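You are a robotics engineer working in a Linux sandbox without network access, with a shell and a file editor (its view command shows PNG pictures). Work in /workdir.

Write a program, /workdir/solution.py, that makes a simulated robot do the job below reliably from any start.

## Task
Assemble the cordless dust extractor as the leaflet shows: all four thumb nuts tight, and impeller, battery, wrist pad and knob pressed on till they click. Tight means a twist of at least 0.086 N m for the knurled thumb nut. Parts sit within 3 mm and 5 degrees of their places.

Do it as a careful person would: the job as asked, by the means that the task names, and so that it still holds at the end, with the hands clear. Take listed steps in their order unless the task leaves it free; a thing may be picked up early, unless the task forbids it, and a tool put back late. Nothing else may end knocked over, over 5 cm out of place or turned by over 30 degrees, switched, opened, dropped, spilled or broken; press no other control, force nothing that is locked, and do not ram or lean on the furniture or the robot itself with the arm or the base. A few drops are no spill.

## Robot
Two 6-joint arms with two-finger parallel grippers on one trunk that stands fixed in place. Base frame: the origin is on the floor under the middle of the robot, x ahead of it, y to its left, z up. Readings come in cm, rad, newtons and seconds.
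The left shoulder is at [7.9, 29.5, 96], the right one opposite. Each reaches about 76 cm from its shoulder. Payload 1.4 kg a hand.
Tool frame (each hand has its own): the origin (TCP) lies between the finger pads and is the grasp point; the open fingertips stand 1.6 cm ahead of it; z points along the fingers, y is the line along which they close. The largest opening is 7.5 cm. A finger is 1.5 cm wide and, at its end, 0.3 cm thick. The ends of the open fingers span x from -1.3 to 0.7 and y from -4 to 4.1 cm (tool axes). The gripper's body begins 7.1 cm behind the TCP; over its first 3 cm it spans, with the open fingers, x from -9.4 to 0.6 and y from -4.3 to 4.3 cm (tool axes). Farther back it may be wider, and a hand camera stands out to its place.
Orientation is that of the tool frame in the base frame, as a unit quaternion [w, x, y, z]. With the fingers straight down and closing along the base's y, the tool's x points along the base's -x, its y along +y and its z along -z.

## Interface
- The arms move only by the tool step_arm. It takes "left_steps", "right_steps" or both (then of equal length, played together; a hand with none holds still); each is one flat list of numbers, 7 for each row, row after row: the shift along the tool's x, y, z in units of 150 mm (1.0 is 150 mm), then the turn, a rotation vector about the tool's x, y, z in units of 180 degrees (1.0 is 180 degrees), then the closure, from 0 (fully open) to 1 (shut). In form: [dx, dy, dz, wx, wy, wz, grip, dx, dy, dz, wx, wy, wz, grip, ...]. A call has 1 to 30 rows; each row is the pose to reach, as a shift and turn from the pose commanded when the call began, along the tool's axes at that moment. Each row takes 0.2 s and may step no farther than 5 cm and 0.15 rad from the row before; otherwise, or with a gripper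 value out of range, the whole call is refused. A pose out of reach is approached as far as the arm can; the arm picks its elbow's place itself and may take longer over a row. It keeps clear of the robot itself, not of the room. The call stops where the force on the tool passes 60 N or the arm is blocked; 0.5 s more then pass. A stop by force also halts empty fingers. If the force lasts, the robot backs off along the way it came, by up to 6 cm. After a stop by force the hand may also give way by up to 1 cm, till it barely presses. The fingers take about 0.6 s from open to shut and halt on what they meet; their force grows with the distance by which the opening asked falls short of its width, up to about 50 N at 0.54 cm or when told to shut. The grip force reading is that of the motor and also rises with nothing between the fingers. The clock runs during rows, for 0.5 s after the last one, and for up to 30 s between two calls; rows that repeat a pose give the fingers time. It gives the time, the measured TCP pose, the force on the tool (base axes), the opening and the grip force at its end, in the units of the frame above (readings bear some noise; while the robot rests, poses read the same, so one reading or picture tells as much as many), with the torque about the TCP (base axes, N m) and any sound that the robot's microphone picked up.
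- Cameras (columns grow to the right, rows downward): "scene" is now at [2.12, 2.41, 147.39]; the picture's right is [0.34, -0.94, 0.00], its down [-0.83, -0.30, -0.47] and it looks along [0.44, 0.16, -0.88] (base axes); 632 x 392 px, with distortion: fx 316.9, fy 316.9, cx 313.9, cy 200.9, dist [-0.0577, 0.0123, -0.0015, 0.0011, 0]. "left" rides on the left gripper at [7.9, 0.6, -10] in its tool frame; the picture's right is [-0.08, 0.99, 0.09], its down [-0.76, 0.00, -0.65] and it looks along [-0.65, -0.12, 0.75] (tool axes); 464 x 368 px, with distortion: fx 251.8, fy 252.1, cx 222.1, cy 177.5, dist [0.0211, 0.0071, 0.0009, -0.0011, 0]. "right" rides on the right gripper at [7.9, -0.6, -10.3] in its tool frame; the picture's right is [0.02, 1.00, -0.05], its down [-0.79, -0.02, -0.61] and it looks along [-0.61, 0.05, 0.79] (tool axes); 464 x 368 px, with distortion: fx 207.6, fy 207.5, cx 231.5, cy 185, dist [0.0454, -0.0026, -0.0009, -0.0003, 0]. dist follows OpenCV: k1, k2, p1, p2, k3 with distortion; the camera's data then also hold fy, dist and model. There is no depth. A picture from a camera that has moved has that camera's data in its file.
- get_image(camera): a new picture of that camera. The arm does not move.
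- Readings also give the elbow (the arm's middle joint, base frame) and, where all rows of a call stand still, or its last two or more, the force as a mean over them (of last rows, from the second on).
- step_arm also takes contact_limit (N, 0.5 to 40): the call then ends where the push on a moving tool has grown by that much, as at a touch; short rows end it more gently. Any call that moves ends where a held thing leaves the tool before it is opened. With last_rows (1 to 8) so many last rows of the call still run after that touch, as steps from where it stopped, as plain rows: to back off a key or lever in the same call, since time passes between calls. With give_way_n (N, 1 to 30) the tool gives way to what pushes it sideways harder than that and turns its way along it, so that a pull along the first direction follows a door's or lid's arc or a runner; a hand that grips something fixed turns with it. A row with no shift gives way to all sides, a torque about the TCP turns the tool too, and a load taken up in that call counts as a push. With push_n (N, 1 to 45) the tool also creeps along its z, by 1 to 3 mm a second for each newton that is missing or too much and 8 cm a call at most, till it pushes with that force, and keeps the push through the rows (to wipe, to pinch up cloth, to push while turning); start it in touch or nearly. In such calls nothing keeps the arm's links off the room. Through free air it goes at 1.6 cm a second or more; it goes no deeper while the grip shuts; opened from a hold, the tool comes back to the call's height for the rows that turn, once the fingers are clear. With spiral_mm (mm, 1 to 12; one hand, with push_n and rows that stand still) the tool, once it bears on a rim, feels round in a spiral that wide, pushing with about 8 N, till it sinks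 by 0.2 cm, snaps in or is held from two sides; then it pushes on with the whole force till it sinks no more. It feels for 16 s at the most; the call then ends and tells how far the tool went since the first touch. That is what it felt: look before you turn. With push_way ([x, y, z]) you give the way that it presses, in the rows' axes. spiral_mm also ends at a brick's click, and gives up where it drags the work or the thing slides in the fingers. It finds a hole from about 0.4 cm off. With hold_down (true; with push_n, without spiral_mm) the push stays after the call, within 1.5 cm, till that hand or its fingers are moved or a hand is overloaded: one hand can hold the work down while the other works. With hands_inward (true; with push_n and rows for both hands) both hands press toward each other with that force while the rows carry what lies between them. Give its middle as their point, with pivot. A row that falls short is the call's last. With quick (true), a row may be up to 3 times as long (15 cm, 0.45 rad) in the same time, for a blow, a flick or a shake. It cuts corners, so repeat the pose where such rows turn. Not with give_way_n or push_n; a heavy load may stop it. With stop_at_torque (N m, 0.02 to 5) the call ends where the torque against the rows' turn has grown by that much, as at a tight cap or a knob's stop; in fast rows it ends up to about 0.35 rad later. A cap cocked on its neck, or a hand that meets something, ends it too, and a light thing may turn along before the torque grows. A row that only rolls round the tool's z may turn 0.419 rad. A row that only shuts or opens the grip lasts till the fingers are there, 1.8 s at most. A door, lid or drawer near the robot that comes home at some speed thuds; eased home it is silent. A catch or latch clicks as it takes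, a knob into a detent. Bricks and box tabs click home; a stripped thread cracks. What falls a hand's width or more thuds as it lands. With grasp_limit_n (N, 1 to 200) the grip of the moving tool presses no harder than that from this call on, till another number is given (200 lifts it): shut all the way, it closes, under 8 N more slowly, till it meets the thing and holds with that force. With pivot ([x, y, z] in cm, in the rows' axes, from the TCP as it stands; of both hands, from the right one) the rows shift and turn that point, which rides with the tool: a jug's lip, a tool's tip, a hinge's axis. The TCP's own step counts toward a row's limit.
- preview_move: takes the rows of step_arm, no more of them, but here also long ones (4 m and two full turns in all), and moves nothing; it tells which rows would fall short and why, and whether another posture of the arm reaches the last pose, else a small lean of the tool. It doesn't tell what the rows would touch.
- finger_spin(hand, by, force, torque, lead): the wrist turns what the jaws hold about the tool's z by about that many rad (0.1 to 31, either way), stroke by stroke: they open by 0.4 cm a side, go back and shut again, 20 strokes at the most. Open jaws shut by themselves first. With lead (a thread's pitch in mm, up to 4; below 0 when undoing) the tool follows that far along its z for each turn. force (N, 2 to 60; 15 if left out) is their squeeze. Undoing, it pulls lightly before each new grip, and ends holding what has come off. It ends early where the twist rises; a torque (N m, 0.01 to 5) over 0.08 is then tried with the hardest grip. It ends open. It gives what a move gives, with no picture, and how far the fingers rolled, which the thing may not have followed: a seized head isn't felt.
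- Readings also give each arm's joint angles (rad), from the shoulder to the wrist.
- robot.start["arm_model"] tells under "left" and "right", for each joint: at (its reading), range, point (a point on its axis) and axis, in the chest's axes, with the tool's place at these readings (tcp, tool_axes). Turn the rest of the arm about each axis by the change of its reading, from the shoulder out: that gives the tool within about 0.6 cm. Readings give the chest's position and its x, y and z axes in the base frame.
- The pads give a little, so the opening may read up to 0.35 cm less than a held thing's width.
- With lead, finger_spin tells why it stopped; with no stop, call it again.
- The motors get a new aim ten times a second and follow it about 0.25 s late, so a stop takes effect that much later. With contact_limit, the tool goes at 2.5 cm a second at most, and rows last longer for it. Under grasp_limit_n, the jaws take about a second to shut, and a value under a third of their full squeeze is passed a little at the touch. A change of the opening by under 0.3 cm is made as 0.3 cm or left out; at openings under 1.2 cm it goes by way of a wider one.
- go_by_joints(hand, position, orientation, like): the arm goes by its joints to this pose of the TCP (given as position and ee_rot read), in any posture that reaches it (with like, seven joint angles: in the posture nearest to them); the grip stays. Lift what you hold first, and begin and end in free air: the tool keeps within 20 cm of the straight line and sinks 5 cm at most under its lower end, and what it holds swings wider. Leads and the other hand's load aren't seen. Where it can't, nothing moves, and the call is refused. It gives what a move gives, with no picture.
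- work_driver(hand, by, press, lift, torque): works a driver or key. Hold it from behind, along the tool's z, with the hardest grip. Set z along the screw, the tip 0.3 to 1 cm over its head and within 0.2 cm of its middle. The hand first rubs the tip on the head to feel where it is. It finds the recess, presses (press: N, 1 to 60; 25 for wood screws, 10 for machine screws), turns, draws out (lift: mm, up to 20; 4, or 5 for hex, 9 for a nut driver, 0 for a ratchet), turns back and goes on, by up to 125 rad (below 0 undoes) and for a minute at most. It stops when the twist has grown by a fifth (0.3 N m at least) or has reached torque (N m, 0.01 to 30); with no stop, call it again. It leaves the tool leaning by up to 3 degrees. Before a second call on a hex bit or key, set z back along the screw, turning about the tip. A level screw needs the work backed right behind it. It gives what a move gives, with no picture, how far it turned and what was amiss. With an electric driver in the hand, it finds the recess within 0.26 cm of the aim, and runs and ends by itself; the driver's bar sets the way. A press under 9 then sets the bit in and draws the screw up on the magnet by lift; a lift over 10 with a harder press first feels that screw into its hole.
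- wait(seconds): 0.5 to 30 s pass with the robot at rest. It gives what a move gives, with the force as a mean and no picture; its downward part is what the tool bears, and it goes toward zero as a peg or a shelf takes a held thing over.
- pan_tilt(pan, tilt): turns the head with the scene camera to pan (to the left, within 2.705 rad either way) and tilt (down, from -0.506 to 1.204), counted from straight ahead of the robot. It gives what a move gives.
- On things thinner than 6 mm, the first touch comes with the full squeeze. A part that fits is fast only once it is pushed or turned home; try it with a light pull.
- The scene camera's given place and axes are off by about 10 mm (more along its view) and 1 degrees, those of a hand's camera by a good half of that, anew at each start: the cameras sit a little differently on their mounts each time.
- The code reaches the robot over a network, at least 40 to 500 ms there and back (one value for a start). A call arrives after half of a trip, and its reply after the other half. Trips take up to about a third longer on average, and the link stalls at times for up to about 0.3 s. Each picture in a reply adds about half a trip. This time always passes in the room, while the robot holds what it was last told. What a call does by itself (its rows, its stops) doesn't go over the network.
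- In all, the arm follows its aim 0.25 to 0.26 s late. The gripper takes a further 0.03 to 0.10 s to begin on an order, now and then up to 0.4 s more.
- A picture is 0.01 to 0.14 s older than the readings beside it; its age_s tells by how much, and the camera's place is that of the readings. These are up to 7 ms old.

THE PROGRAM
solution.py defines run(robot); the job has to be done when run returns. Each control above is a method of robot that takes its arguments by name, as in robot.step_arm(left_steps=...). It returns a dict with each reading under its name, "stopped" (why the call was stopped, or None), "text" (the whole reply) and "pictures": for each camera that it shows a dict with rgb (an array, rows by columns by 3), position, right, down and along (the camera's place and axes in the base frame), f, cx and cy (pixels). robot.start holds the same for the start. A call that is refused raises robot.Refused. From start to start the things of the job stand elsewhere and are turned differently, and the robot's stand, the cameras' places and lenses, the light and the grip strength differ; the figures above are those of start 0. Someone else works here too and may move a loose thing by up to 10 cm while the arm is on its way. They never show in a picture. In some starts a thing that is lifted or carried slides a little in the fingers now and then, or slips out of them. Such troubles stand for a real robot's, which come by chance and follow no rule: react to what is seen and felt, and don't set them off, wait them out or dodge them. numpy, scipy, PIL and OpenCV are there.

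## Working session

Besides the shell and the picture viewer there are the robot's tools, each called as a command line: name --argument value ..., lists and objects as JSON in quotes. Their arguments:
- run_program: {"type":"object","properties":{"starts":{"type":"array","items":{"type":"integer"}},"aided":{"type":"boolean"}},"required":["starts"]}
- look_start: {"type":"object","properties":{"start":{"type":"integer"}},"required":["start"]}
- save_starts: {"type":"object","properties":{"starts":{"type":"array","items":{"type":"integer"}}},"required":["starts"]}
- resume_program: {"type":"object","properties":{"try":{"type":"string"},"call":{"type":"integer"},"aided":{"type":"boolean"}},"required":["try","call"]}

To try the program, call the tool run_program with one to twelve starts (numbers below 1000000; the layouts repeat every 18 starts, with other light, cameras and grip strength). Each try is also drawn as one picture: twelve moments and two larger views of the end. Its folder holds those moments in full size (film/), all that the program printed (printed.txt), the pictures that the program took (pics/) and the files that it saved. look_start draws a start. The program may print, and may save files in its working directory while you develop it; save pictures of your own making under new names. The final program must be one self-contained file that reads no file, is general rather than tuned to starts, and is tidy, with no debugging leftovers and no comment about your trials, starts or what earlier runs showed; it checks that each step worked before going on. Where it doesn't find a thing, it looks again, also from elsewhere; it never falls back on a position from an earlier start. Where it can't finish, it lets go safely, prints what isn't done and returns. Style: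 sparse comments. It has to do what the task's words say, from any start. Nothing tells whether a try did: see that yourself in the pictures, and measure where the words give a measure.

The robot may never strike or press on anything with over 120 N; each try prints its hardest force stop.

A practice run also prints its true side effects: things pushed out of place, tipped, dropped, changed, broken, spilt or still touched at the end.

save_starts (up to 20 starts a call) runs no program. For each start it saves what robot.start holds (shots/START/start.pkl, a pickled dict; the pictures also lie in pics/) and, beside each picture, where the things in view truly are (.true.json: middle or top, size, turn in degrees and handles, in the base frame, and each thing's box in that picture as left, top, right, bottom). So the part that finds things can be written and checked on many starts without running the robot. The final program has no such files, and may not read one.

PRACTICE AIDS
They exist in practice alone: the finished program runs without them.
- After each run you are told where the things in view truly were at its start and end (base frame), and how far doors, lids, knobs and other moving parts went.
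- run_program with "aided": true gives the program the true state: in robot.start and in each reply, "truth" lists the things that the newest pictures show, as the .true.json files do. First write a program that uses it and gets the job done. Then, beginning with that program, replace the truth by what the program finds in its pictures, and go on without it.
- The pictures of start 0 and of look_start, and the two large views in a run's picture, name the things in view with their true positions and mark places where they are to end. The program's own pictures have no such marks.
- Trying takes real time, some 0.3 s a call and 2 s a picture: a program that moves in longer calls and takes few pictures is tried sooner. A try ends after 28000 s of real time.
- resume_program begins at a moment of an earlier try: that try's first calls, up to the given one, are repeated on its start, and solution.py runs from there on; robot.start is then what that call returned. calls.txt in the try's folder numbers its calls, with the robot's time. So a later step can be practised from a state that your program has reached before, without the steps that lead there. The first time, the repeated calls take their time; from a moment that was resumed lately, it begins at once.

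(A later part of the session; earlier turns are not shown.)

```bash
cd /workdir && cat src/h_hands.py src/z_main.py dev/hooks.py dev/full.py dev/dry.py
```

```text
# ---------------------------------------------------------------- picking up, moving and setting down

class Hands(Eyes):
    def move_chassis(self, T):
        for thing in self.things:
            if thing.seat is not None:
                thing.T = T @ thing.seat

    def lose(self, thing, point):
        self.things.remove(thing)
        self.last_seen[thing.kind] = np.r_[point[:2], self.level + 0.6]

    def sight_base(self, view, base, slack=0.5):
        """Finds where the chassis stands, by itself or by a part fitted to it."""
        level = pose(rot_z(yaw_of(self.chassis.T)), (*self.chassis.T[:2, 3], self.level)) @ base.seat
        shape, others = base.kind.shape, self.in_the_way(view, base.middle, base)
        prior = spread(slack, 0.05, 0.12, 3 * slack)
        fit = Fit(view, shape, base.T, prior, others, (6, 4, 2, 2), level)
        if fit.share < 0.75:
            guesses = [level @ spin(turn * DEG) for turn in (0, -5, 5)]
            fit = max(fit, search(view, shape, guesses, prior, others) or fit, key=merit)
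        say("  base", view.n, base.kind.name, fit.share, fit.count, showgap(gap(fit.T, level))); dev_fit(view, base.kind, fit)  #dev
        if fit.share < 0.5 or fit.count < 25:
            raise Trouble(f"the {base.kind.name} is not where it was")
        self.move_chassis(fit.T @ inv(base.seat))

    def sight_loose(self, view, thing):
        kind, others = thing.kind, self.in_the_way(view, thing.middle, thing)
        prior = spread(1, 0.03, 0.1, 5) if kind.small else spread(1, 0.4, 4, 6)
        fit = search(view, kind.shape, [thing.T], prior, others, 18, 2, (5, 3, 2))
        if fit and fit.share < 0.7 and not kind.small:
            guesses = [thing.T @ spin(turn * DEG) for turn in range(-14, 15, 7)]
            fit = max(fit, search(view, kind.shape, guesses, prior, others, 45, 5) or fit, key=merit)
        say("  loose", view.n, kind.name, fit and (round(float(fit.share), 2), int(fit.count), showgap(gap(fit.T, thing.T)))); dev_fit(view, kind, fit)  #dev
        if not fit or fit.share < 0.55:
            self.lose(thing, thing.middle)
            raise Trouble(f"the {kind.name} is not where it was")
        if kind.small:
            thing.T = min(perched(kind, fit.T, fit.eye, packed(self.boxes(thing)), 0.2), default=fit.T,
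                          key=lambda T: off_line(T[:3, 3], thing.eye, thing.T[:3, 3]) + 0.2 * abs(T[2, 3] - thing.T[2, 3]))
            return
        doubt, rest = min(((gap(T, fit.T) @ spread(9, 0.25, 1.3, 90) @ gap(T, fit.T), T)
                           for T in resting(kind, fit.T, fit.eye, self.board.T, 0.5)), key=lambda pair: pair[0])
        thing.T = Fit(view, kind.shape, rest, spread(1, 0.02, 0.3, 5), others, (4, 2, 2)).T if doubt < 9 else fit.T
        say("    rest", doubt, showgap(gap(thing.T, rest)))  #dev

    def sight_held(self, view, thing):
        """Finds how the thing sits in the fingers."""
        kind, T = thing.kind, view.tool @ thing.grip
        prior = spread(0.5, 0.01, 0.2, 0.1) if kind.small else spread(0.5, 0.02, 0.7, 2)
        fit = Fit(view, kind.shape, T, prior, [view.fingers], (6, 4, 2, 2))
        if fit.share < 0.7:
            prior = spread(0.5, 0.05, 6, 0.1) if kind.small else spread(0.5, 0.4, 5, 5)
            guesses = [view.tool @ nudge(thing.grip, np.r_[0, 0, 0, 0, turn * DEG, 0]) for turn in (0, -8, 8)]
            other = search(view, kind.shape, guesses, prior, [view.fingers], 20)
            fit = other if other and other.share > fit.share + 0.15 else fit
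        say("  held", view.n, kind.name, fit.share, fit.count, showgap(gap(inv(view.tool) @ fit.T, thing.grip))); dev_fit(view, kind, fit)  #dev
        if fit.share < 0.4:
            raise Trouble(f"the {kind.name} has shifted in the fingers")
        thing.T, thing.grip = fit.T, inv(view.tool) @ fit.T

    def line_up(self, arm, sight, point, tolerance):
        """Hovers so that a dip lands a tool point as at the pose that sight gives; gives that pose."""
        for attempt in range(6):
            goal = sight()
            miss = arm.landing(goal, point)[0]
            height = (apply(arm.tool, point) - apply(goal, point))[2]
            say("  line_up", showgap(miss), "height", height)  #dev
            if not 0.1 < height < 1.3 or norm(miss[:2]) > 0.6 or abs(miss[3:]).max() > 1.5 * DEG:
                q = arm.cal.joints(goal)
                if q is None:
                    raise Trouble("the place is out of reach")
                arm.glide(arm.cal.tool(q - [0, 0.7 / norm((goal[:3, 3] - shoulder(arm.side))[:2]), 0, 0, 0, 0]), pace=1.0)
            elif norm(miss[:2]) < tolerance * (1.2 + 0.3 * attempt):
                break
            arm.trim(goal, point, tolerance)
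        return goal

    def holds(self, arm, thing, T, opening, rise):
        """For each way of holding that is alike under the thing's symmetry: the least strain and its hold."""
        kind, boxes, options = thing.kind, self.obstacles(arm, thing), {}
        for pitch, (k, (x, y, yaw)) in itertools.product(PITCHES, enumerate(kind.holds)):
            hold, key = grip_pose(np.array([x, y, kind.floor]), yaw, pitch), (arm, pitch, k % (len(kind.holds) // kind.fold))
            strain = self.strain(arm, T @ hold, opening, boxes, rise) + (pitch / DEG - 10) ** 2 / 1200
            if strain < options.get(key, (np.inf,))[0]:
                options[key] = strain, hold
        return options

    def takes(self, thing, T):
        return {key: option for arm in self.arms
                for key, option in self.holds(arm, thing, T, thing.kind.opening, thing.kind.headroom).items()}

    @staticmethod
    def carry(takes, puts):
        """The easiest (strain, arm, hold) that suits both ends of a carry."""
        return min(((takes[key][0] + puts[key][0], key[0], takes[key][1]) for key in takes if key in puts),
                   key=lambda plan: plan[0], default=(np.inf, None, None))

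    def pick(self, arm, thing, hold):
        kind = thing.kind
        say("PICK", kind.name, arm.hand, show(thing.T), "pitch", np.arccos(-(thing.T @ hold)[2, 2]) / DEG); DEV["tag"] = "pick " + kind.name  #dev
        self.travel(arm, shift(z=kind.headroom) @ thing.T @ hold, kind.opening)

        def sight():
            self.sight_loose(self.look(arm), thing)
            q = arm.cal.joints(thing.T @ hold)
            if q is None or self.clearance(arm, q, kind.opening, self.obstacles(arm, thing), True) < -0.05:
                raise Trouble(f"the {kind.name} needs another hold")
            return thing.T @ hold

        goal = self.line_up(arm, sight, TIPS, 0.08)
        arm.dip(goal, TIPS, 0 if kind.floor else 3)
        say("  dipped", showgap(gap(arm.tool, goal)))  #dev
        tool = arm.tool
        if not kind.floor:
            thing.T = slide_to(thing.T, thing.T[2, 3] + tool[2, 3] - goal[2, 3], (tool @ arm.cal.mount)[:3, 3])
        arm.grip(0, kind.squeeze)
        say("  gripped", arm.width, arm.reply[arm.hand + "_grasp_force"], showgap(gap(arm.tool, tool)))  #dev
        if not kind.fills(arm.width):
            raise Trouble(f"the fingers missed the {kind.name}")
        thing.grip = inv(tool) @ thing.T
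        thing.grip[1, 3] -= (thing.grip @ hold)[1, 3]
        arm.held = thing
        arm.rise(kind.headroom)

    def release(self, arm, rise):
        thing = arm.held
        thing.T = arm.tool @ thing.grip
        arm.grip(thing.kind.width + 0.8)
        arm.held = thing.grip = None
        arm.rise(rise)

    def turned_to_suit(self, arm, T, rise):
        """Of the poses that are alike to T for the held thing, the turn that is easiest on the arm."""
        thing, boxes = arm.held, self.obstacles(arm)
        kind = thing.kind
        turns = [spin(2 * np.pi * k / kind.fold) for k in range(kind.fold)]
        strains = [self.strain(arm, T @ turn @ inv(thing.grip), kind.width + 0.8, boxes, rise, 0.4) for turn in turns]
        if min(strains) == np.inf:
            raise Trouble(f"the {kind.name} cannot be put there as it is held")
        return turns[np.argmin(strains)]

    def set_down(self, arm, goal):
        """Lands the tool at goal and lets go."""
        rise = arm.held.kind.headroom
        say("SET DOWN", arm.held.kind.name, show(goal @ arm.held.grip)); DEV["tag"] = "set down"  #dev
        self.travel(arm, shift(z=rise) @ goal)
        arm.glide(shift(z=0.5) @ goal, pace=1.0)
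        arm.dip(goal, TIPS, 3)
        self.release(arm, rise)

    def spots(self, thing):
        """Free places on the board for a thing, from the robot's front outward."""
        kind = thing.kind
        radius = norm(np.subtract(kind.size[:2], kind.size[3])) + kind.size[3]
        points = apply(self.board.T, lattice((-12, 11, 24), (-36, 36, 73), (BOARD.size[2], BOARD.size[2], 1)))
        room = box_distances(packed(self.boxes(thing)[2:]), points + 0.2 * UP).min(0) - radius
        spots = []
        for point in sorted(points[room > (1.8 if kind.small else 0.8)], key=lambda p: norm(p[:2] - (34, 0))):
            if len(spots) < 10 and all(norm(point - spot) > 5.5 for spot in spots):
                spots.append(point)
        return spots

    def put_aside(self, arm):
        thing = arm.held
        for spot, yaw in itertools.product(sorted(self.spots(thing), key=lambda p: norm(p - thing.middle)), (0, 1, 2)):
            with contextlib.suppress(Trouble):
                T = pose(rot_z(yaw_of(thing.T) + yaw), spot)
                goal = T @ self.turned_to_suit(arm, T, thing.kind.headroom) @ inv(thing.grip)
                break
        else:
            raise Trouble(f"there is no free place for the {thing.kind.name}")
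        self.set_down(arm, goal)

    def relay(self, thing, puts):
        """Moves a thing to a free place from which it can be taken as one of puts asks."""
        kind, takes, plans = thing.kind, self.takes(thing, thing.T), []
        for spot, yaw in itertools.product(self.spots(thing), np.arange(0, 360 / kind.fold, 30) * DEG):
            T = pose(rot_z(yaw), spot)
            between = self.takes(thing, T)
            strain, arm, hold = self.carry(takes, between)
            plans.append((strain + min(self.carry(between, puts)[0], 50 + norm(spot[:2] - (34, 0))), arm, hold, T))
        strain, arm, hold, T = min(plans, key=lambda plan: plan[0], default=[np.inf] * 4)
        if strain == np.inf:
            raise Trouble(f"the {kind.name} cannot be got at")
        self.pick(arm, thing, hold)
        self.set_down(arm, T @ self.turned_to_suit(arm, T, kind.headroom) @ inv(thing.grip))

    def stand_up(self, thing):
        """Rights a small part: the fingers take it leaning one way and set it down leaning the other."""
        kind, tilt, plans = thing.kind, tilt_of(thing.T), []
        foot, top = foot_of(kind, thing.T), np.arctan2(thing.T[1, 2], thing.T[0, 2])
        yaws = np.arange(12) * np.pi / 6
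        # Each way of facing the part, with how far its top is then tipped forward.
        facings = [(yaw, s * np.pi) for yaw in yaws for s in (1, -1)] if tilt > 3 else [(top, tilt), (top + np.pi, -tilt)]
        facings += [(yaw, -lean) for yaw, lean in facings if kind is DAMPER]
        for arm in self.arms:
            boxes = self.obstacles(arm, thing)

            @functools.cache
            def strain(point, yaw, pitch):
                return self.strain(arm, grip_pose(np.array(point), yaw, pitch), kind.opening, boxes, kind.headroom)

            spots = [tuple(spot) for spot in self.spots(thing)]
            for (facing, lean), before, after in itertools.product(facings, PITCHES, PITCHES):
                left, first = lean + before - after, strain(tuple(foot), facing, before)
                upright = abs(left) < 21 * DEG
                if first == np.inf or not upright and abs(abs(left) - np.pi / 2) > 21 * DEG:
                    continue
                for spot, yaw in itertools.product(spots, yaws):
                    cost = first + strain(spot, yaw, after) + 6 * abs(wrap(left, np.pi / 2)) + abs(before) + abs(after)
                    if cost < np.inf and not upright:
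                        cost += 20 + strain(spot, yaw, -np.sign(left) * PITCHES[-1])
                    plans.append((cost, arm, facing, before, spot, yaw, after))
        cost, arm, facing, before, spot, yaw, after = min(plans, key=lambda plan: plan[0], default=[np.inf] * 7)
        if cost == np.inf:
            raise Trouble(f"the tipped {kind.name} cannot be got at")
        say("STAND UP", cost, tilt / DEG, facing / DEG, before / DEG, yaw / DEG, after / DEG)  #dev
        self.pick(arm, thing, inv(thing.T) @ grip_pose(foot, facing, before))
        self.set_down(arm, grip_pose(np.array(spot), yaw, after))
        self.lose(thing, thing.middle)


def run(robot):
    job, left = Job(robot), list(STEPS)
    try:
        job.get_ready()
        while left:
            job.do(left[0])
            left.pop(0)
    except (Trouble, robot.Refused) as trouble:
        print(f"Stopped: {trouble}. Not done: {', '.join(step.kind.name for step in left)}.")
        with contextlib.suppress(Trouble, robot.Refused):
            job.recover()
    with contextlib.suppress(Trouble, robot.Refused):
        job.park()
import pickle, time, os, builtins, traceback
np.set_printoptions(suppress=True, linewidth=220, precision=2)
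DEV = dict(n=0, clock=0., truth=None, out=None, log=None, tag='')
USUAL_KEYS = ('clock', 'position', 'ee_rot', 'wrist_force', 'wrist_torque', 'grip_width', 'grasp_force', 'joint angles', 'elbow', 'chest', 'head pan', 'stopped', 'text', 'pictures', 'truth', 'mean', 'allow a turn', 'stops so far')
def say(*a):
    if DEV['out'] is None: DEV['out'] = open('out.txt', 'w')
    builtins.print('%6.1f' % DEV['clock'], *[round(float(x), 2) if isinstance(x, (float, np.floating)) else x for x in a], file=DEV['out'], flush=True)
def keep(kind, **d):
    if DEV['log'] is None: DEV['log'] = open('log.pk', 'wb')
    pickle.dump(dict(kind=kind, clock=DEV['clock'], tag=DEV['tag'], **d), DEV['log']); DEV['log'].flush()
def dev_reply(arm, r):
    DEV['clock'] = r['clock']
    odd = {k: v for k, v in r.items() if not any(u in k for u in USUAL_KEYS)}
    if odd or r['stopped']: say('  !!', arm.hand, r['stopped'], odd)
    keep('reply', hand=arm.hand, aim=arm.aim, motor=arm.motor, q=arm.q, tool=arm.tool, r={k: v for k, v in r.items() if k not in ('truth', 'pictures')})
def dev_view(arm, view, r):
    view.n = DEV['n']; DEV['n'] += 1; DEV['truth'] = view.truth = r.get('truth')
    name = arm.hand if arm else 'scene'
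    pic = dict(r['pictures'][name]); pic['rgb'] = cv2.imencode('.png', pic['rgb'])[1]
    keep('view', n=view.n, hand=name, pic=pic, T=view.T, truth=view.truth, **(dict(q=view.q, tool=view.tool, width=view.width, x=arm.cal.x, told=arm.cal.told_mount, creep=gap(view.given, forward(arm.side, arm.motor) @ arm.cal.told_mount)) if arm else {}))
def truth_of(name, truth=None): return [t for t in (truth or DEV['truth'] or []) if name in t['name']]
def tpose(t): return pose(rot_z(t['yaw'] * DEG), [*t['centre'][:2], t['foot_top_z'][0]])
def show(T): return '(%.2f %.2f %.2f | %.1f %.1f y%.1f)' % (*T[:3, 3], T[0, 2] / DEG, T[1, 2] / DEG, yaw_of(T) / DEG)
def showgap(e): return '[%.1f %.1f %.1f mm | %.1f %.1f %.1f]' % (*e[:3] * 10, *e[3:] / DEG)
def dev_fit(view, kind, fit):
    if fit and hasattr(fit, 'points'): keep('fit', n=view.n, name=kind.name, T=fit.T, points=fit.points, miss=fit.miss, trust=fit.trust)
class Counted:
    def __init__(s, robot, n=0): s.robot, s.n, s.start, s.Refused = robot, n, robot.start, robot.Refused
    def __getattr__(s, k):
        def f(**kw): s.n += 1; return getattr(s.robot, k)(**kw)
        return f
def true_rel(name, near=None):
    c = truth_of('chassis'); ts = truth_of(name)
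    if not c or not ts: return ''
    C = tpose(c[0]); t = min(ts, key=lambda t: norm(apply(inv(C), t['centre'])[:2] - near[:2, 3])); T = inv(C) @ tpose(t)
    return 'TRUE(%.1f %.1f %.1f mm y%.0f t%d)' % (*(T[:3, 3] - near[:3, 3]) * 10, yaw_of(T) / DEG, t['tilt'])
def dev_where(H, arm, seat):
    if not DEV['truth']: return ''
    H.look(arm); return true_rel(arm.held.kind.name, seat)
def checkpoint(H, name):
    plain = lambda o, *no: {k: v for k, v in vars(o).items() if k not in no}
    d = dict(active=H.active and H.active.hand, last={k.name: v for k, v in H.last_seen.items()}, n=H.robot.n, views=DEV['n'], board=H.board.T, things=[(t.kind.name, plain(t, 'kind')) for t in H.things], rest={k: v for k, v in vars(H).items() if isinstance(v, (np.ndarray, float, int, str))},
             arms=[(plain(a, 'robot', 'cal', 'held', 'reply'), plain(a.cal), H.things.index(a.held) if a.held else None) for a in H.arms])
    pickle.dump(d, open(f'cp_{name}.pkl', 'wb')); say('CHECKPOINT', name, 'call', H.robot.n)
def restore(robot, cls, path):
    d = pickle.load(open('/workdir/runs/' + path + '.pkl', 'rb')); H = cls(Counted(robot, d['n'])); DEV['n'] = d['views']; vars(H).update(d['rest'])
    kinds = {k.name: k for k in globals().values() if isinstance(k, Kind)}
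    H.things = [Thing(kinds[n], v['T']) for n, v in d['things']]
    for t, (n, v) in zip(H.things, d['things']): vars(t).update(v)
    H.board = Thing(BOARD, d['board']); H.chassis = [t for t in H.things if t.kind is CHASSIS][0]
    for a, (u, c, h) in zip(H.arms, d['arms']): vars(a).update(u); vars(a.cal).update(c); a.held = None if h is None else H.things[h]
    H.active = {a.hand: a for a in H.arms}.get(d.get('active')); H.last_seen = {kinds[k]: v for k, v in d.get('last', {}).items()}; H.chassis.seat = np.eye(4)
    return H
def run(robot):
    DEV['patience'] = 3; first = 0; t0 = time.time()
    try:
        if robot.start['clock'] > 1:
            q = np.r_[robot.start['left_joint angles'], robot.start['right_joint angles']][[0, 1, 3, 4, 5, 6, 7, 8, 10, 11, 12, 13]]
            import glob
            far = lambda p: abs(np.concatenate([a[0]['motor'] for a in pickle.load(open(p, 'rb'))['arms']]) - q).max()
            p = min(sorted(glob.glob('/workdir/runs/*/cp_s*.pkl'))[::-1], key=far); say('restore', p, far(p))
            H = restore(robot, Job, p[len('/workdir/runs/'):-4]); first = int(p.split('cp_s')[1][:2])
        else:
            H = Job(Counted(robot)); H.get_ready()
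        for k in [k for k in ONLY if k >= first]:
            checkpoint(H, 's%02d' % k); say('STEP', k, STEPS[k].kind.name, 'real', int(time.time() - t0))
            try: H.do(STEPS[k])
            except Trouble as e:
                say('FAILED', k, e); print('failed', k, e); H.recover()
                if STEPS[k].kind in (FRAME, HOOD): break
        H.park(); H.overview(); say('FINAL', *[s.kind.name[-4:] + true_rel(s.kind.name, s.seat)[4:] for s in STEPS], 'real', int(time.time() - t0))
    except Exception: say('CRASH', traceback.format_exc()); print('crash')
ONLY = range(16)
exec(open('/workdir/dev/tools.py').read())
OUT=[]
def say(*a):
    if a[0]=='PICK': OUT.append('%s%d'%(a[2][0].upper(),a[5]))
    elif a[0]=='SET DOWN': OUT.append('>down')
    elif a[0]=='STAND UP': OUT.append('standup(%.0f)'%a[1])
    elif a[0]=='RAKE': OUT.append('rake%s'%(a[1:],))
    elif a[0]=='TIGHTEN': OUT.append('t%s%d:%.1f'%(a[1][0].upper(),a[2],a[3]))
    elif a[0]=='TROUBLE': OUT.append('!!'+str(a[1]))
    elif a[0]=='travel' and a[4]>.8: OUT.append('short%.1f'%a[4])
def follow(s,path,opening=None,extra=0):
    s.q=s.motor=s.aim=np.array(path[-1]); s.twist=.06; s.reply={s.hand+'_grasp_force':0,s.hand+'_wrist_force':0}
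    if opening is not None: s.width=s.opening=opening
def grip(s,opening,squeeze=200): s.opening=opening; s.width=opening or CUR[0].width
def dip(s,goal,point,force=0):
    q=s.q.copy(); q[1]+=s.landing(goal,point)[1][1]; follow(s,[q]); s.heard='snap'
Arm.follow=follow; Arm.grip=grip; Arm.dip=dip; Arm.trim=Arm.play=Arm.ease=lambda *a,**k:None
CUR=[None]
class Dry(Job):
    def look(s,arm): return type('V',(),dict(tool=arm.tool))
    def sight_base(s,*a,**k): pass
    sight_loose=sight_held=confirm=take_stock=sight_base
    def tighten(s,nut): a,p,b,e=s.stroke_plan(nut); say('TIGHTEN',a.hand,p/DEG,b-e)
    def lose(s,t,p):
        tilt=round(tilt_of(t.T)/(np.pi/2))*np.pi/2; t.T=shift(*t.middle[:2],s.level)@tipped(t.kind,tilt,np.arctan2(t.T[1,2],t.T[0,2]))
def world(n,rng):
    H=Dry(Fake(n)); B,tr=load('/workdir/dev/layouts.pkl')[n]; H.board=Thing(BOARD,B)
    for t in tr:
        for nm,k in NAMES.items():
            if nm in t['name']:
                T=tpose(t)
                if k.small and t['tilt']>15: T=shift(*T[:3,3])@tipped(k,t['tilt']*DEG,rng.uniform(-3,3))
                H.things.append(Thing(k,T))
    H.chassis=[t for t in H.things if t.kind is CHASSIS][0]; H.chassis.seat=np.eye(4); H.board.T[2,3]=H.chassis.T[2,3]-.9
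    for a in H.arms: follow(a,[a.cal.joints(H.rest(a.side))])
    return H
if __name__=='__main__':
  for n in map(int,sys.argv[1:]):
    H=world(n%18,np.random.default_rng(n)); DEV['patience']=0; line=[]; t0=time.time()
    for st in STEPS:
        OUT.clear(); CUR[0]=st.kind
        if not H.loose(st.kind): line.append(st.kind.name[-4:]+' -'); continue
        H.missing=lambda k:False
        try: H.do(st)
        except Trouble as e:
            for a in H.arms:
                if a.held: a.held.grip=None; a.held=None
            t=H.loose(st.kind)[0]; t.seat=st.seat; t.T=H.chassis.T@st.seat
        line.append(st.kind.name[-4:]+' '+' '.join(OUT))
    print(n,'(%.0f %.0f y%.0f)'%(*H.chassis.T[:2,3],yaw_of(H.chassis.T)/DEG),'%.0fs'%(time.time()-t0),'|'.join(line).replace('mper ','').replace(' nut ',''),flush=True)
```

```bash
cd /workdir && cat src/i_job.py
```

```text
# ---------------------------------------------------------------- the job

@dataclasses.dataclass
class Step:
    """A part comes down from rise above its seat, meets its guide at entry, and is in it once lower than inside.
    base is what it is lined up by; a part that hides its base is lined up from beside it."""
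    kind: Kind
    seat: np.ndarray
    rise: float
    entry: float
    inside: float
    base: Kind = CHASSIS
    clicks: bool = False


STEPS = [*(Step(DAMPER, shift(*at, PLATE), 5.5, 4.05, 3.6) for at in STUDS),
         Step(FRAME, shift(*FAN, 2.9), 4.5, 3.05, 2.55),
         Step(IMPELLER, shift(*FAN, 3.4), 3.5, 1.95, 1.4, FRAME, clicks=True),
         *(Step(NUT, shift(*STUDS[k], 5.4), 2.2, 0.55, 0.7) for k in (0, 3, 1, 2)),
         Step(BATTERY, shift(*BAY, DECK), 2.5, 1.1, 1.3, clicks=True),
         Step(PAD, shift(*BAY, DECK), 3.3, 1.1, 0.85, clicks=True),
         Step(KNOB, shift(*SHAFT, 1.6), 2.2, 1.0, 0.65, clicks=True),
         Step(HOOD, shift(*FAN, DECK), 6.5, 0.5, 0.35),
         Step(FILTER, shift(*FAN, 7.2), 4.2, 2.6, 2.1, HOOD),
         Step(GRILLE, shift(*FAN, 9.3), 2.2, 0.5, 0.35, HOOD)]
PECKS = 0.1 * np.array([(0, 0), (0, 0), (1, 0), (-1, 0), (0, 1), (0, -1), (2, 0), (-2, 0)])
NUT_TURNS, NUT_OPENING, TIGHT = 6.4, 3.2, 0.14


class Job(Hands):
    def get_ready(self):
        for arm in self.arms:
            arm.follow(arm.sweep(arm.q, arm.cal.joints(self.rest(arm.side))))
        for pan in (0, 0.25, -0.25):
            with contextlib.suppress(Trouble):
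                view = self.overview(pan)
                self.find([view], CHASSIS)
            if self.things:
                break
        else:
            raise Trouble("the chassis is not in sight")
        self.chassis = self.things[0]
        self.chassis.T, self.chassis.seat = slide_to(flat(self.chassis.T), self.level, view.T[:3, 3]), np.eye(4)
        for kind in (IMPELLER, FRAME, PAD, HOOD, FILTER, GRILLE, BATTERY):
            self.find([view], kind)
        views = []
        for arm in self.arms[::-1]:
            arm.cal.x[:3] = self.arms[1].cal.x[:3]
            views += self.calibrate(arm)
            DEV["tag"] = "survey"  #dev
            slants = [(0, -20, 0), (0, -35, 0), (0, 0, 0), (0, 15, 0), (60, -20, 0), (-60, -20, 0), (0, 30, 0), (0, 50, 0)]
            views += filter(None, (self.peer(arm, apply(self.board.T, [-10, y * arm.side, 1]), 24, slants, 1.6) for y in (4, 20, 36)))
        self.find_small(views, [DAMPER, NUT, KNOB])

    def take_stock(self):
        """Checks from the head that the large things are still where they were."""
        view = self.overview()
        whole = [solid.moved(t.seat) for t in self.things if t.seat is not None and not t.kind.small for solid in t.kind.shape]
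        for thing in [self.chassis] + [t for t in self.things if t.seat is None and t.grip is None and not t.kind.small]:
            kind = dataclasses.replace(CHASSIS, shape=whole) if thing is self.chassis else thing.kind
            known = self.things
            self.things = [t for t in known if t is not thing and (t.seat is None or thing is not self.chassis)]
            fit = Fit(view, kind.shape, thing.T, spread(0.5, 0.05, 0.3, 3), self.in_the_way(view, thing.middle), (3, 2, 2))
            say("  stock", kind.name, fit.share, fit.count, showgap(gap(fit.T, thing.T)))  #dev
            if fit.share < 0.65:
                fit = self.find_large(view, kind, thing.T[:3, 3] + lattice((-6, 6, 2), (-6, 6, 2), (0, 0, 1)))
            self.things = known
            if fit and (norm(gap(fit.T, thing.T)[:2]) > 0.5 or abs(gap(fit.T, thing.T)[5]) > 3 * DEG):
                thing.T = fit.T
        self.move_chassis(pose(rot_z(yaw_of(self.chassis.T)), (*self.chassis.T[:2, 3], self.level)))

    def recover(self):
        """After trouble: gets the hand clear and empty, and looks at how things now lie."""
        arm = self.active
        if arm:
            arm.ease(arm.motor)
            if arm.held and not arm.held.kind.fills(arm.width):
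                self.lose(arm.held, arm.tool[:3, 3])
                arm.held = None
            if not arm.held:
                arm.grip(min(max(arm.width + 0.8, arm.opening), 7.5))
            if arm.tool[2, 3] < self.level + 14:
                arm.rise(5.5)
        self.take_stock()
        if arm and arm.held:
            self.put_aside(arm)

    def fetch(self, step):
        """Gives the arm once it holds the step's part as the seat needs it; None after a move that only prepares that."""
        kind = step.kind
        if self.missing(kind):
            self.seek(kind, self.last_seen.get(kind))
        if not self.loose(kind):
            raise Trouble(f"no {kind.name} is to be seen")
        parts = sorted(self.loose(kind), key=lambda part: (part.tries, part.kind.small and tilt_of(part.T) > 0.3))
        upright = [part for part in parts if not kind.small or tilt_of(part.T) < 0.3]
        puts = {key: option for arm in self.arms
                for key, option in self.holds(arm, parts[0], self.chassis.T @ step.seat, kind.width + 0.8, step.rise).items()}
        if not puts:
            raise Trouble(f"the seat of the {kind.name} is out of reach")
        strain, arm, hold, part = min(((*self.carry(self.takes(part, part.T), puts), part) for part in upright),
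                                      key=lambda plan: plan[0] + 3 * plan[3].tries, default=[np.inf] * 4)
        part = parts[0] if strain == np.inf else part
        part.tries += 1
        if strain < np.inf:
            self.pick(arm, part, hold)
            return arm
        if part in upright:
            self.relay(part, puts)
        else:
            self.stand_up(part)
        part.tries -= 1
        return None

    def look_round(self, arm, base, above):
        """Finds a base that the held thing will hide, from either side of the tool pose above it."""
        found = []
        for side in (1, -1):
            with contextlib.suppress(Trouble):
                self.travel(arm, shift(*side * 6.5 * above[:2, 1]) @ above)
                self.sight_base(self.look(arm), base)
                found.append(self.chassis.T)
        if not found:
            raise Trouble(f"the {base.kind.name} is not where it was")
        self.move_chassis(nudge(found[0], gap(found[-1], found[0]) / 2))

    def insert(self, arm, step):
        """Brings the held part into its guide and down; gives its seat, turned to suit."""
        part, base = arm.held, next(t for t in self.things if t.kind is step.base)
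        seat = step.seat @ self.turned_to_suit(arm, self.chassis.T @ step.seat, step.rise)
        if step.base is HOOD:
            self.look_round(arm, base, shift(z=step.rise) @ self.chassis.T @ seat @ inv(part.grip))
        self.travel(arm, shift(z=step.rise) @ self.chassis.T @ seat @ inv(part.grip))

        def sight(offset):
            view = self.look(arm)
            self.sight_held(view, part)
            if step.base is not HOOD:
                self.sight_base(view, base)
            across = unit(view.tool[:2, 1])
            aside = offset[0] * across[::-1] * [1, -1] + offset[1] * across
            return shift(*aside, step.entry) @ self.chassis.T @ seat @ inv(part.grip)

        for offset in PECKS:
            goal = self.line_up(arm, functools.partial(sight, offset), part.grip[:3, 3], 0.045)
            point, home = part.grip[:3, 3], shift(z=-step.entry) @ goal
            arm.heard = ""
            arm.dip(goal, point, 2)
            if step.entry < 1:
                arm.dip(shift(z=-0.2) @ goal, point, 3)
            else:
                arm.lower(shift(z=-1) @ goal, point)
            height = (apply(arm.tool, point) - apply(home, point))[2]
            say("PECK", offset, "height", height, showgap(gap(arm.tool @ part.grip, home @ part.grip)), dev_where(self, arm, seat))  #dev
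            if height < step.inside or arm.clicked:
                if step.entry > 1.2:
                    arm.lower(home, point)
                return seat
            arm.rise(0.6)
        raise Trouble(f"the {part.kind.name} does not go into its place")

    @staticmethod
    def press(arm, point, forces, lowest):
        """Bears down ever harder till something clicks or the tool point sinks too far."""
        aim = arm.aim
        for force in forces:
            if arm.clicked or apply(arm.tool, point)[2] < lowest - 0.02 * force:
                break
            arm.ease(aim + arm.bearing(-force * UP, point))
            say("  press", force, apply(arm.tool, point)[2] - lowest, arm.reply[arm.hand + "_wrist_force"])  #dev

    def press_with_tips(self, arm, part):
        top = apply(part.T, [0, 0, part.kind.size[2]])
        goal = shift(*top - apply(arm.tool, TIPS)) @ arm.tool
        arm.glide(shift(z=2) @ goal, 0.7 if part.kind.small else 0)
        self.line_up(arm, lambda: shift(z=0.6) @ goal, TIPS, 0.1)
        arm.lower(goal, TIPS)
        self.press(arm, TIPS, range(10, 50, 7), top[2] - 0.6)
        arm.ease(arm.motor)
        arm.rise(2.5, part.kind.opening)

    def confirm(self, arm, part, base):
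        """Checks by eye that a part which was let go sits in its seat."""
        kind = part.kind
        prior = spread(0.5, 0.02, 0.3, 0.1) if kind.small else spread(0.5, 0.05, 2, 4)
        for view in itertools.chain([self.look(arm)], (view for _ in [0] for view in self.glance(part.middle))):
            with contextlib.suppress(Trouble):
                self.sight_base(view, base)
                fit = search(view, kind.shape, [part.T], prior, self.in_the_way(view, part.middle, part), 10, 2, (4, 3, 2))
                say("CONFIRM", view.n, kind.name, fit and (round(float(fit.share), 2), int(fit.count), showgap(gap(fit.T, part.T))), true_rel(kind.name, part.seat)); dev_fit(view, kind, fit)  #dev
                if fit and fit.share > 0.55 and norm(gap(fit.T, part.T)[:3]) < 0.25 and norm(gap(fit.T, part.T)[3:5]) < 3 * DEG:
                    return
        part.seat = None
        raise Trouble(f"the {kind.name} does not sit in its place")

    def fit(self, arm, step):
        part = arm.held
        DEV["tag"] = "put " + part.kind.name  #dev
        seat = self.insert(arm, step)
        if step.clicks and not arm.clicked:
            arm.play([arm.aim] * 3, 0, grasp_limit_n=200.0)
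            self.press(arm, part.grip[:3, 3], range(6, 31, 6), (self.chassis.T @ seat)[2, 3] - 0.3)
        if part.kind is NUT:
            self.start_nut(arm, (self.chassis.T @ seat)[:3, 3])
        self.release(arm, max(step.entry + 1, part.kind.headroom))
        part.seat, part.T = seat, self.chassis.T @ seat
        try:
            if step.clicks and not arm.clicked:
                self.press_with_tips(arm, part)
            if step.clicks and not arm.clicked:
                raise Trouble(f"the {part.kind.name} did not click")
            self.confirm(arm, part, self.chassis)
        except Trouble:
            part.seat = None
            raise

    def start_nut(self, arm, axis):
        """Gives the nut its first turn, in the grip that brought it."""
        boxes, path = self.obstacles(arm), []
        for angle in np.arange(1, 17) * 0.12:
            q = arm.cal.joints(shift(*axis) @ spin(-angle) @ shift(*-axis) @ arm.tool, 0.05)
            if q is None or self.clearance(arm, q, NUT_OPENING, boxes, True) < 0.2:
                break
            path.append(q)
        if path:
            arm.follow(path + path[-1:], extra=arm.bearing(-2 * UP, TIPS))
        arm.held.turned = 0.12 * len(path)
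        say("  started", arm.held.turned, arm.twist)  #dev

    def stroke_plan(self, nut):
        """The arm and pitch that can turn a nut through the widest angle, and the yaws where a stroke begins and ends."""
        axis, plans = nut.T[:3, 3] + 0.4 * UP, []
        for arm, pitch in itertools.product(self.arms, PITCHES):
            boxes, yaws = self.obstacles(arm, nut), heading(arm.side, axis) + np.linspace(1.8, -1.8, 37)
            strains = [self.strain(arm, grip_pose(axis, yaw, pitch), NUT_OPENING, boxes, 2) for yaw in yaws]
            for first, last in itertools.combinations(range(len(yaws)), 2):
                if last - first <= 24:
                    cost = np.mean(strains[first:last + 1]) + abs(pitch - 0.2) * 3 + (arm is not self.active)
                    plans.append((cost + 120 / (last - first), arm, pitch, yaws[first], yaws[last]))
        cost, *plan = min(plans, key=lambda plan: plan[0])
        if cost == np.inf:
            raise Trouble("a thumb nut cannot be got at")
        return plan

    def tighten(self, nut):
        """Runs a nut down with a grip light enough to slip, then twists it with a firm one till it is tight."""
        arm, pitch, begin, end = self.stroke_plan(nut)
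        say("TIGHTEN", arm.hand, pitch / DEG, begin - end); DEV["tag"] = "tighten"  #dev

        def at(yaw):
            return grip_pose(nut.T[:3, 3] + 0.4 * UP, yaw, pitch)

        def swing(a, b, push=0.0, pace=0.125):
            n = int(abs(b - a) / pace) + 1
            path = [arm.cal.joints(at(a + (b - a) * k / n)) for k in (*range(1, n), n - 0.4, n - 0.1, n)]
            if any(q is None for q in path):
                raise Trouble("the nut has moved out of reach")
            arm.follow(path, extra=arm.bearing(-push * UP, TIPS))

        def sight():
            self.sight_base(self.look(arm), self.chassis)
            return at(begin)

        def twist():
            """The twist read along a few short, firm strokes."""
            yaw, readings = begin, []
            arm.grip(0, 40)
            while yaw > max(end + 0.1, begin - 0.7) and sum(r > nut.drag + TIGHT for r in readings) < 2:
                swing(yaw, yaw - 0.15, 8, 0.05)
                yaw -= 0.15
                readings.append(arm.twist)
                if arm.twist > nut.drag + 1.6 * TIGHT:
                    readings.append(arm.twist)
            arm.grip(NUT_OPENING)
            swing(yaw, begin)
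            nut.turned += begin - yaw
            sight()
            say("  TWIST", nut.turned / 2 / np.pi, readings, true_rel("nut", nut.seat))  #dev
            return readings

        self.travel(arm, shift(z=2) @ at(begin), NUT_OPENING)
        arm.glide(sight(), pace=1.0)
        if nut.turned < 3:
            nut.drag = np.clip(np.median(twist()), 0.03, 0.15)
        due = NUT_TURNS * 2 * np.pi
        for count in itertools.count(1):
            if nut.turned > due:
                if sum(r > nut.drag + TIGHT for r in twist()) >= 2:
                    return
                due = nut.turned + 2
            if nut.turned > 2 * NUT_TURNS * 2 * np.pi:
                nut.turned /= 2
                raise Trouble("a thumb nut does not come tight")
            arm.grip(0, 12)
            swing(begin, end, 2)
            nut.turned += begin - end
            say("  stroke", nut.turned / 2 / np.pi, arm.twist, arm.width, showgap(gap(arm.tool, at(end))))  #dev
            if not NUT.fills(arm.width):
                raise Trouble("the fingers missed a thumb nut")
            arm.grip(NUT_OPENING)
            swing(end, begin)
            if count % 3 == 0 or nut.turned > due - 5:
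                sight()

    def do(self, step):
        troubles, part = [], None
        for _ in range(14):
            try:
                if troubles and troubles[-1]:
                    troubles.append(None)
                    self.recover()
                if part is None:
                    arm = self.fetch(step)
                    if arm is None:
                        continue
                    held = arm.held
                    self.fit(arm, step)
                    part = held
                if part.kind is NUT:
                    self.tighten(part)
                return
            except (Trouble, self.robot.Refused) as trouble:
                say("TROUBLE", trouble)  #dev
                troubles.append(trouble)
                if sum(map(bool, troubles)) > DEV.get("patience", 6): break  #dev
        raise Trouble(next(filter(None, troubles[::-1]), f"the {step.kind.name} cannot be brought to its place"))
```

```bash
cd /workdir && cat src/g_eyes.py
```

```text
# ---------------------------------------------------------------- finding things

TABLE_HEIGHT = 74.5
SHARP_RANGE = 36
SHELF_BODY = [block(15, 58, 79, 85.4, step=50)], np.eye(4)
TIPPED = lattice((33 * DEG, 90 * DEG, 2), (0, 345 * DEG, 24))
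SPECKS = (((1, 0, -1), (DAMPER, NUT)), ((0.25, 0.25, 0), (NUT,)), ((-0.17, -0.17, -0.17), (KNOB,)))


def flat(T):
    return pose(rot_z(yaw_of(T)), T[:3, 3])


def slide_to(T, z, eye):
    """T moved along the line of sight to the height z."""
    ray = T[:3, 3] - eye
    return shift(*ray * (z - T[2, 3]) / ray[2]) @ T


def find_board(view):
    """The best fit of the board to the bluish patches of a picture."""
    grid = lattice((5, 105, 201), (-75, 75, 301), (TABLE_HEIGHT, TABLE_HEIGHT, 1)).reshape(201, 301, 3)
    colour = cv2.blur(view.sample(view.project(grid)), (3, 3))
    blue = (colour[..., 2] - colour[..., 0]) / (colour.sum(2) + 60)
    guesses = []
    for share in (88, 90, 92):
        mask = cv2.morphologyEx(np.uint8(blue > np.percentile(blue, share)), cv2.MORPH_OPEN, np.ones((3, 3)))
        _, labels, stats, _ = cv2.connectedComponentsWithStats(mask)
        middle, (a, b), angle = cv2.minAreaRect(np.float32(grid[labels == 1 + stats[1:, 4].argmax()][:, :2]))
        yaw = wrap((angle + 90 * (a > b)) * DEG, np.pi)
        guesses += [pose(rot_z(yaw + k * 1.5 * DEG), (*middle, TABLE_HEIGHT + z)) for k in range(-2, 3) for z in (-2, 0, 2)]
    return search(view, BOARD.shape, guesses, spread(2, 1, 0.5, 3), radius=40, tries=5)


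def tipped(kind, tilt, yaw):
    """The pose of a small part that rests at the origin with its top tipped toward yaw."""
    radius, half = kind.size[0], kind.size[2] / 2
    height = max(half * abs(np.cos(tilt)) + 0.55 * radius * np.sin(tilt), radius * np.sin(tilt))
    return shift(z=height) @ spin(yaw) @ pose(rot([0, tilt, 0])) @ shift(z=-half)


def foot_of(kind, T):
    """The point on the ground under a small part."""
    middle = [0, 0, kind.size[2] / 2]
    return apply(T, middle) - apply(tipped(kind, tilt_of(T), 0), middle)


def resting(kind, T, eye, board, margin):
    """The poses in which a large part seen at T can rest: on the board, on the table, or across the board's edge."""
    table, step, poses = board[2, 3], BOARD.size[2], []
    for z in (step, 0, step / 2):
        here = slide_to(flat(T), table + z, eye)
        local = apply(inv(board), here[:3, 3])[:2]
        beyond = abs(local) - BOARD.size[:2]
        side = beyond.argmax()
        out, beyond = board[:3, side] * np.sign(local[side]), beyond[side]
        half = abs(out @ here[:3, :2]) @ np.subtract(kind.size[:2], kind.size[3]) + kind.size[3]
        if z == step and beyond < margin or z == 0 and beyond > half - margin:
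            poses.append(here)
        elif z == step / 2 and -margin < beyond < half + margin:
            tilt = step / (beyond + half)
            poses.append(nudge(slide_to(here, table + half * tilt, eye), np.r_[0, 0, 0, tilt * np.cross(UP, out)]))
    return poses


def perches(point, eye, boxes, margin):
    """Where the line of sight through a point meets the top of a box with room for a small part, the likeliest first."""
    frames, sizes = boxes
    broad = np.flatnonzero(sizes[:, :2].min(1) > 1.5)
    up, ray = frames[broad, 2], point - eye
    points = eye + np.outer((sizes[broad, 2] - up[:, :3] @ eye - up[:, 3]) / (up[:, :3] @ ray), ray)
    doubt = np.maximum(box_distances(boxes, points)[broad].diagonal(), 0.5 - box_distances(boxes, points + 0.6 * UP).min(0))
    return sorted(points[doubt < doubt.min() + margin], key=lambda p: -p[2]) if doubt.min() < 0.29 else []


def perched(kind, T, eye, boxes, margin):
    """The poses in which a small part seen at T can rest."""
    foot = foot_of(kind, T)
    return [shift(*point - foot) @ T for point in perches(foot, eye, boxes, margin)]


def specks(view, board, mix, dark):
    """Points where something of a small part's size stands out in a mix of R, G and B."""
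    grid = apply(board, lattice((-25, 17, 169), (-55, 55, 441), (1.2, 1.2, 1))).reshape(169, 441, 3)
    pixels = view.project(grid)
    level = cv2.GaussianBlur(np.log(np.maximum(view.sample(pixels), 0) + 15) @ np.float32(mix), (0, 0), 0.8)
    for operation, size in ((cv2.MORPH_CLOSE, 7 if dark else 5), (cv2.MORPH_TOPHAT, 15), (cv2.MORPH_OPEN, 5 if sum(mix) else 3)):
        level = cv2.morphologyEx(level, operation, cv2.getStructuringElement(cv2.MORPH_ELLIPSE, (size, size)))
    level = cv2.GaussianBlur(level, (0, 0), 1.5)
    peaks = (level == cv2.dilate(level, np.ones((7, 7)))) & (level > 0.15) & view.inside(pixels, 10)
    return zip(level[peaks], grid[peaks])


class Eyes(Room):
    def in_the_way(self, view, near, *skip):
        return [view.fingers, SHELF_BODY] + [t.body for t in self.things if t not in skip and norm(t.T[:3, 3] - near) < 20]

    def loose(self, kind):
        return [thing for thing in self.things if thing.kind is kind and thing.seat is None]

    def missing(self, kind):
        return sum(thing.kind is kind for thing in self.things) < kind.count

    def vacant(self, point, anywhere=False):
        """Whether a part that is not yet known could lie at this point; with anywhere, also on top of a large one."""
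        x, y, _ = apply(inv(self.board.T), point)
        taken = [(pose(rot_z(yaw_of(t.T)), t.middle - 15 * UP), (*t.kind.size[:2], 30, t.kind.size[3]))
                 for t in self.things if t.kind.small or not anywhere]
        return -24 < x < 16.5 and abs(y) < 55 and not (taken and box_distances(packed(taken), point[None]).min() < 0.5)

    def find_large(self, view, kind, places):
        """The best fit of a large part within some 7 cm of any of the places, or None."""
        period = 2 * np.pi / (7 if kind is IMPELLER else kind.fold)
        eye, found, fits, tried = view.T[:3, 3], [], [], []
        for place, yaw in itertools.product(places, np.linspace(0, period, round(period / 0.2), endpoint=False)):
            if view.inside(view.project(place), -30):
                scale = view.focal[0] / norm(place - eye)
                found += match(view, kind.shape, pose(rot_z(yaw), place), [view.fingers], 7.5 * scale, 1.2 if scale < 6 else 2, 2)
        for _, T in sorted(found, key=lambda m: -m[0]):
            at = slide_to(T, self.level, eye)[:3, 3]
            if len(tried) < 10 and sum(norm(at - p) < 3 for p in tried) < 3 and self.vacant(at) and view.inside(view.project(at)):
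                tried.append(at)
                fits += [Fit(view, kind.shape, rest, spread(1, 0.1, 0.5, 6), self.in_the_way(view, at), (5, 3, 2, 2))
                         for rest in resting(kind, T, eye, self.board.T, 0.8)]
        fit = max(fits, key=merit, default=None)
        say("  large", view.n, kind.name, fit and (round(fit.share, 2), int(fit.count), show(fit.T))); dev_fit(view, kind, fit)  #dev
        return fit if fit and fit.share > 0.6 and fit.count > 30 else None

    def shows(self, view, point):
        eye = view.T[:3, 3]
        reach = first_hit(eye, unit(point + ring(0.6, 0, n=4) - eye), self.in_the_way(view, point))[0]
        return view.inside(view.project(point), 12) and reach.min() > norm(point - eye) - 1.5

    def leads(self, view, kinds, anywhere=False):
        """Points of a view that may be unknown small parts, the plainest first, each with the kinds it may be."""
        boxes = packed(self.boxes())
        found = [(strength, point, [kind for kind in kinds if kind in suits])
                 for mix, suits in SPECKS if set(kinds) & set(suits)
                 for strength, point in specks(view, self.board.T, mix, KNOB in suits)]
        for _, point, may_be in sorted(found, key=lambda lead: -lead[0]):
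            for foot in perches(point - 0.6 * UP, view.T[:3, 3] - 0.6 * UP, boxes, 0.1)[:1] or [point - 0.6 * UP]:
                if self.vacant(foot, anywhere) and self.shows(view, foot + 0.6 * UP):
                    yield foot + 0.6 * UP, may_be

    @staticmethod
    def vote(kind, point, views, attitude, boxes):
        """How well a small part in an attitude (tilt, yaw) explains the views near a point: score, outline share, thing."""
        T, scores, fits = shift(*point - 0.6 * UP) @ tipped(kind, *attitude), [], []
        for view in views:
            radius = 1.2 * view.focal[0] / ((point - view.T[:3, 3]) @ view.T[:3, 2])
            for score, at in match(view, kind.shape, T, [view.fingers], radius, 1.0, 1):
                for rest in perched(kind, at, view.T[:3, 3], boxes, 0.1)[:1]:
                    scores.append(score)
                    fits.append(Fit(view, kind.shape, rest, spread(1, 0.03, 0.3, 3), [view.fingers], (2, 2)))
        if 2 * len(fits) < max(len(views), 1):
            return 0, 0, None
        share, best = np.mean([fit.share for fit in fits]), max(fits, key=merit)
        T = min(perched(kind, best.T, best.eye, boxes, 0.2), default=best.T,
                key=lambda at: sum(off_line(at[:3, 3], fit.eye, fit.T[:3, 3]) for fit in fits if fit is not best))
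        return np.mean(scores) * share ** 2 * (0.87 if attitude[0] else 1), share, Thing(kind, T, best.eye)

    def identify(self, kinds, point, views):
        """The best vote for a small part at a point, by the nearest views."""
        boxes = packed(self.boxes())
        near = sorted((v for v in views if self.shows(v, point) and norm(point - v.T[:3, 3]) < SHARP_RANGE),
                      key=lambda v: norm(point - v.T[:3, 3]))[:3]
        votes = [self.vote(kind, point, near, (tilt, 0), boxes) for kind in kinds for tilt in (0, np.pi)[:1 + (kind is not DAMPER)]]
        if 0.3 < max(vote[1] for vote in votes) < 0.88:
            votes += [self.vote(kind, point, near, at, boxes) for kind in kinds for at in TIPPED[24 * (kind is not NUT):]]
        return max(votes, key=lambda vote: vote[0])

    def find_small(self, views, kinds, anywhere=False):
        """Adds the small parts of these kinds that the views show and that are not yet known."""
        votes, tried = [], []
        for view in views[::-1]:
            for point, may_be in self.leads(view, kinds, anywhere):
                may_be = [kind for kind in may_be if not any(kind is was and norm(point - at) < 1.2 for at, was in tried)]
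                if may_be and norm(point - view.T[:3, 3]) < SHARP_RANGE:
                    tried += [(point, kind) for kind in may_be]
                    votes.append(self.identify(may_be, point, views))
        for score, share, thing in sorted((vote for vote in votes if vote[1] > 0.7), key=lambda vote: -vote[0]):
            say("  small", thing.kind.name, score, share, show(thing.T), self.vacant(thing.middle, anywhere)); DEV.setdefault("cand", []).append((score, share, thing.T, thing.kind, self.vacant(thing.middle, anywhere)))  #dev
            if score > (0.17 if self.missing(thing.kind) else 0.4) and self.vacant(thing.middle, anywhere):
                self.things.append(thing)

    def find(self, views, kind, anywhere=False):
        if kind.small:
            self.find_small(views, [kind], anywhere)
            return
        places = apply(self.board.T, lattice((-15, 11, 3), (-40, 40, 7), (BOARD.size[2], BOARD.size[2], 1)))
        fit = max(filter(None, (self.find_large(view, kind, places) for view in views)), key=merit, default=None)
        if fit:
            self.things.append(Thing(kind, fit.T, fit.eye))

    def seek(self, kind, last_seen=None):
        """Looks about for a missing part: where it was last seen, from the head, and all over the table."""
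        def pictures():
            if last_seen is not None and kind.small:
                yield self.glance(last_seen)
            view = self.overview()
            yield [view]
            points = [point for point, _ in itertools.islice(self.leads(view, [kind]), 5)]
            yield from map(self.glance, points if kind.small or last_seen is None else [last_seen])
            if not self.loose(kind):
                points = apply(self.board.T, lattice((-16, 10, 3), (-40, 40, 5), (1.5, 1.5, 1)))
                yield from map(self.glance, sorted(points, key=lambda p: -p[1] if last_seen is None else norm(p - last_seen)))

        say("SEEK", kind.name, last_seen); DEV["tag"] = "seek " + kind.name  #dev
        for views in pictures():
            self.find(views, kind, last_seen is not None)
            if not self.missing(kind):
                return

    def overview(self, pan=0.0):
        """A picture from the head, its camera set right by the board."""
        self.park()
        self.robot.pan_tilt(pan=pan, tilt=1.1)
        reply = self.robot.get_image(camera="scene")
        view = View(reply["pictures"]["scene"])
        fit = find_board(view)
        if not fit or fit.share < 0.45:
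            raise Trouble("the board is not in sight")
        if self.board is None:
            upright = nudge(view.T, np.r_[0, 0, 0, np.cross(fit.T[:3, 2], UP)]) @ inv(view.T)
            self.board = Thing(BOARD, flat(upright @ fit.T))
        view.T = self.board.T @ inv(fit.T) @ view.T
        dev_view(None, view, reply)  #dev
        return view

    def look(self, arm):
        view = arm.look()
        if arm.held:
            arm.held.T = view.tool @ arm.held.grip
        return view

    def peer(self, arm, point, distance, slants, opening=None):
        """A picture of a point from the first slant (yaw, pitch, lean in degrees) that can be had, or None."""
        boxes = self.obstacles(arm)
        for yaw, pitch, lean in np.array(slants) * DEG:
            T = pose(rot_z(heading(arm.side, point) + yaw) @ rot([0, -pitch, 0]) @ rot([lean, 0, 0]) @ FINGERS_DOWN)
            T = shift(*point - apply(T @ arm.cal.mount, [0, -0.15 * distance, distance])) @ T
            T = shift(z=max(0, self.level + 12 - T[2, 3])) @ T
            q, sight = arm.cal.joints(T, 0.06), np.linspace(point, (T @ arm.cal.mount)[:3, 3], 10)[3:]
            if q is not None and self.clearance(arm, q, 7.5, boxes) > 2 and box_distances(boxes, sight).min() > 0.5:
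                with contextlib.suppress(Trouble):
                    self.travel(arm, T, opening)
                    return self.look(arm)
        return None

    def glance(self, point):
        """Pictures of a point from two sides, by the handier arm."""
        tilts = sorted(itertools.product((10, -10, 30, -30, 50, 70), (0, 20, -20, 40, -40)), key=norm)
        for arm in sorted(self.arms, key=lambda arm: norm(point - shoulder(arm.side)) - 15 * (arm is self.active)):
            looks = (self.peer(arm, point, 22, [(yaw, *tilt) for tilt in tilts], 1.6) for yaw in (-45, 45, 0))
            views = list(itertools.islice(filter(None, looks), 2))
            if views:
                return views
        return []

    def learn_chassis(self, arm, view):
        known, rough = self.chassis.T, len(arm.cal.sightings) < 3
        guesses = [known @ shift(z=z) @ spin(a * DEG) for z, a in lattice((-3, 3, 5), (-5, 5, 3))] if rough else [known]
        arm.place(view)
        fit = search(view, CHASSIS.shape, guesses, spread(2, 2, 4, 5), [view.fingers], 65 if rough else 25, 5, (9, 6, 4, 3, 2))
        say("cal", view.n, fit and (round(float(fit.share), 2), int(fit.count), showgap(gap(fit.T, known)))); dev_fit(view, CHASSIS, fit)  #dev
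        if not fit or fit.share < 0.7:
            return False
        arm.cal.add(view.q, view, fit, known)
        arm.cal.solve()
        return True

    def calibrate(self, arm):
        """Looks at the chassis from several sides to learn how the arm and its camera truly stand."""
        views, missed = [], []
        DEV["tag"] = "cal"  #dev
        for yaw, pitch, lean, opening in ((0, 0, 0, 7.5), (-35, 10, 0, 3), (-80, 15, 20, 2), (0, 25, 0, 1.6),
                                          (80, 15, -20, 2.5), (35, 10, 0, 3.5), (0, -15, 0, 5)):
            slants = [(yaw, pitch, lean), (yaw * 0.8, pitch + 10, lean * 1.3), (yaw * 0.7, pitch + 20, lean * 1.3), (yaw, pitch - 15, 0)]
            view = self.peer(arm, apply(self.chassis.T, [0, 0, DECK]), 25, slants, opening)
            if view:
                views.append(view)
                arm.learn_fingers(view)
                arm.cal.solve()
                if not self.learn_chassis(arm, view):
                    missed.append(view)
        for view in missed:
            self.learn_chassis(arm, view)
        say(arm.cal.x[:3], arm.cal.x[3:18] * 1e3, arm.cal.x[18:21], arm.cal.x[21:] * 1e3)  #dev
        if len(arm.cal.sightings) < 3:
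            raise Trouble(f"the {arm.hand} hand cannot see the chassis")
        return [arm.place(view) for view in views]
```

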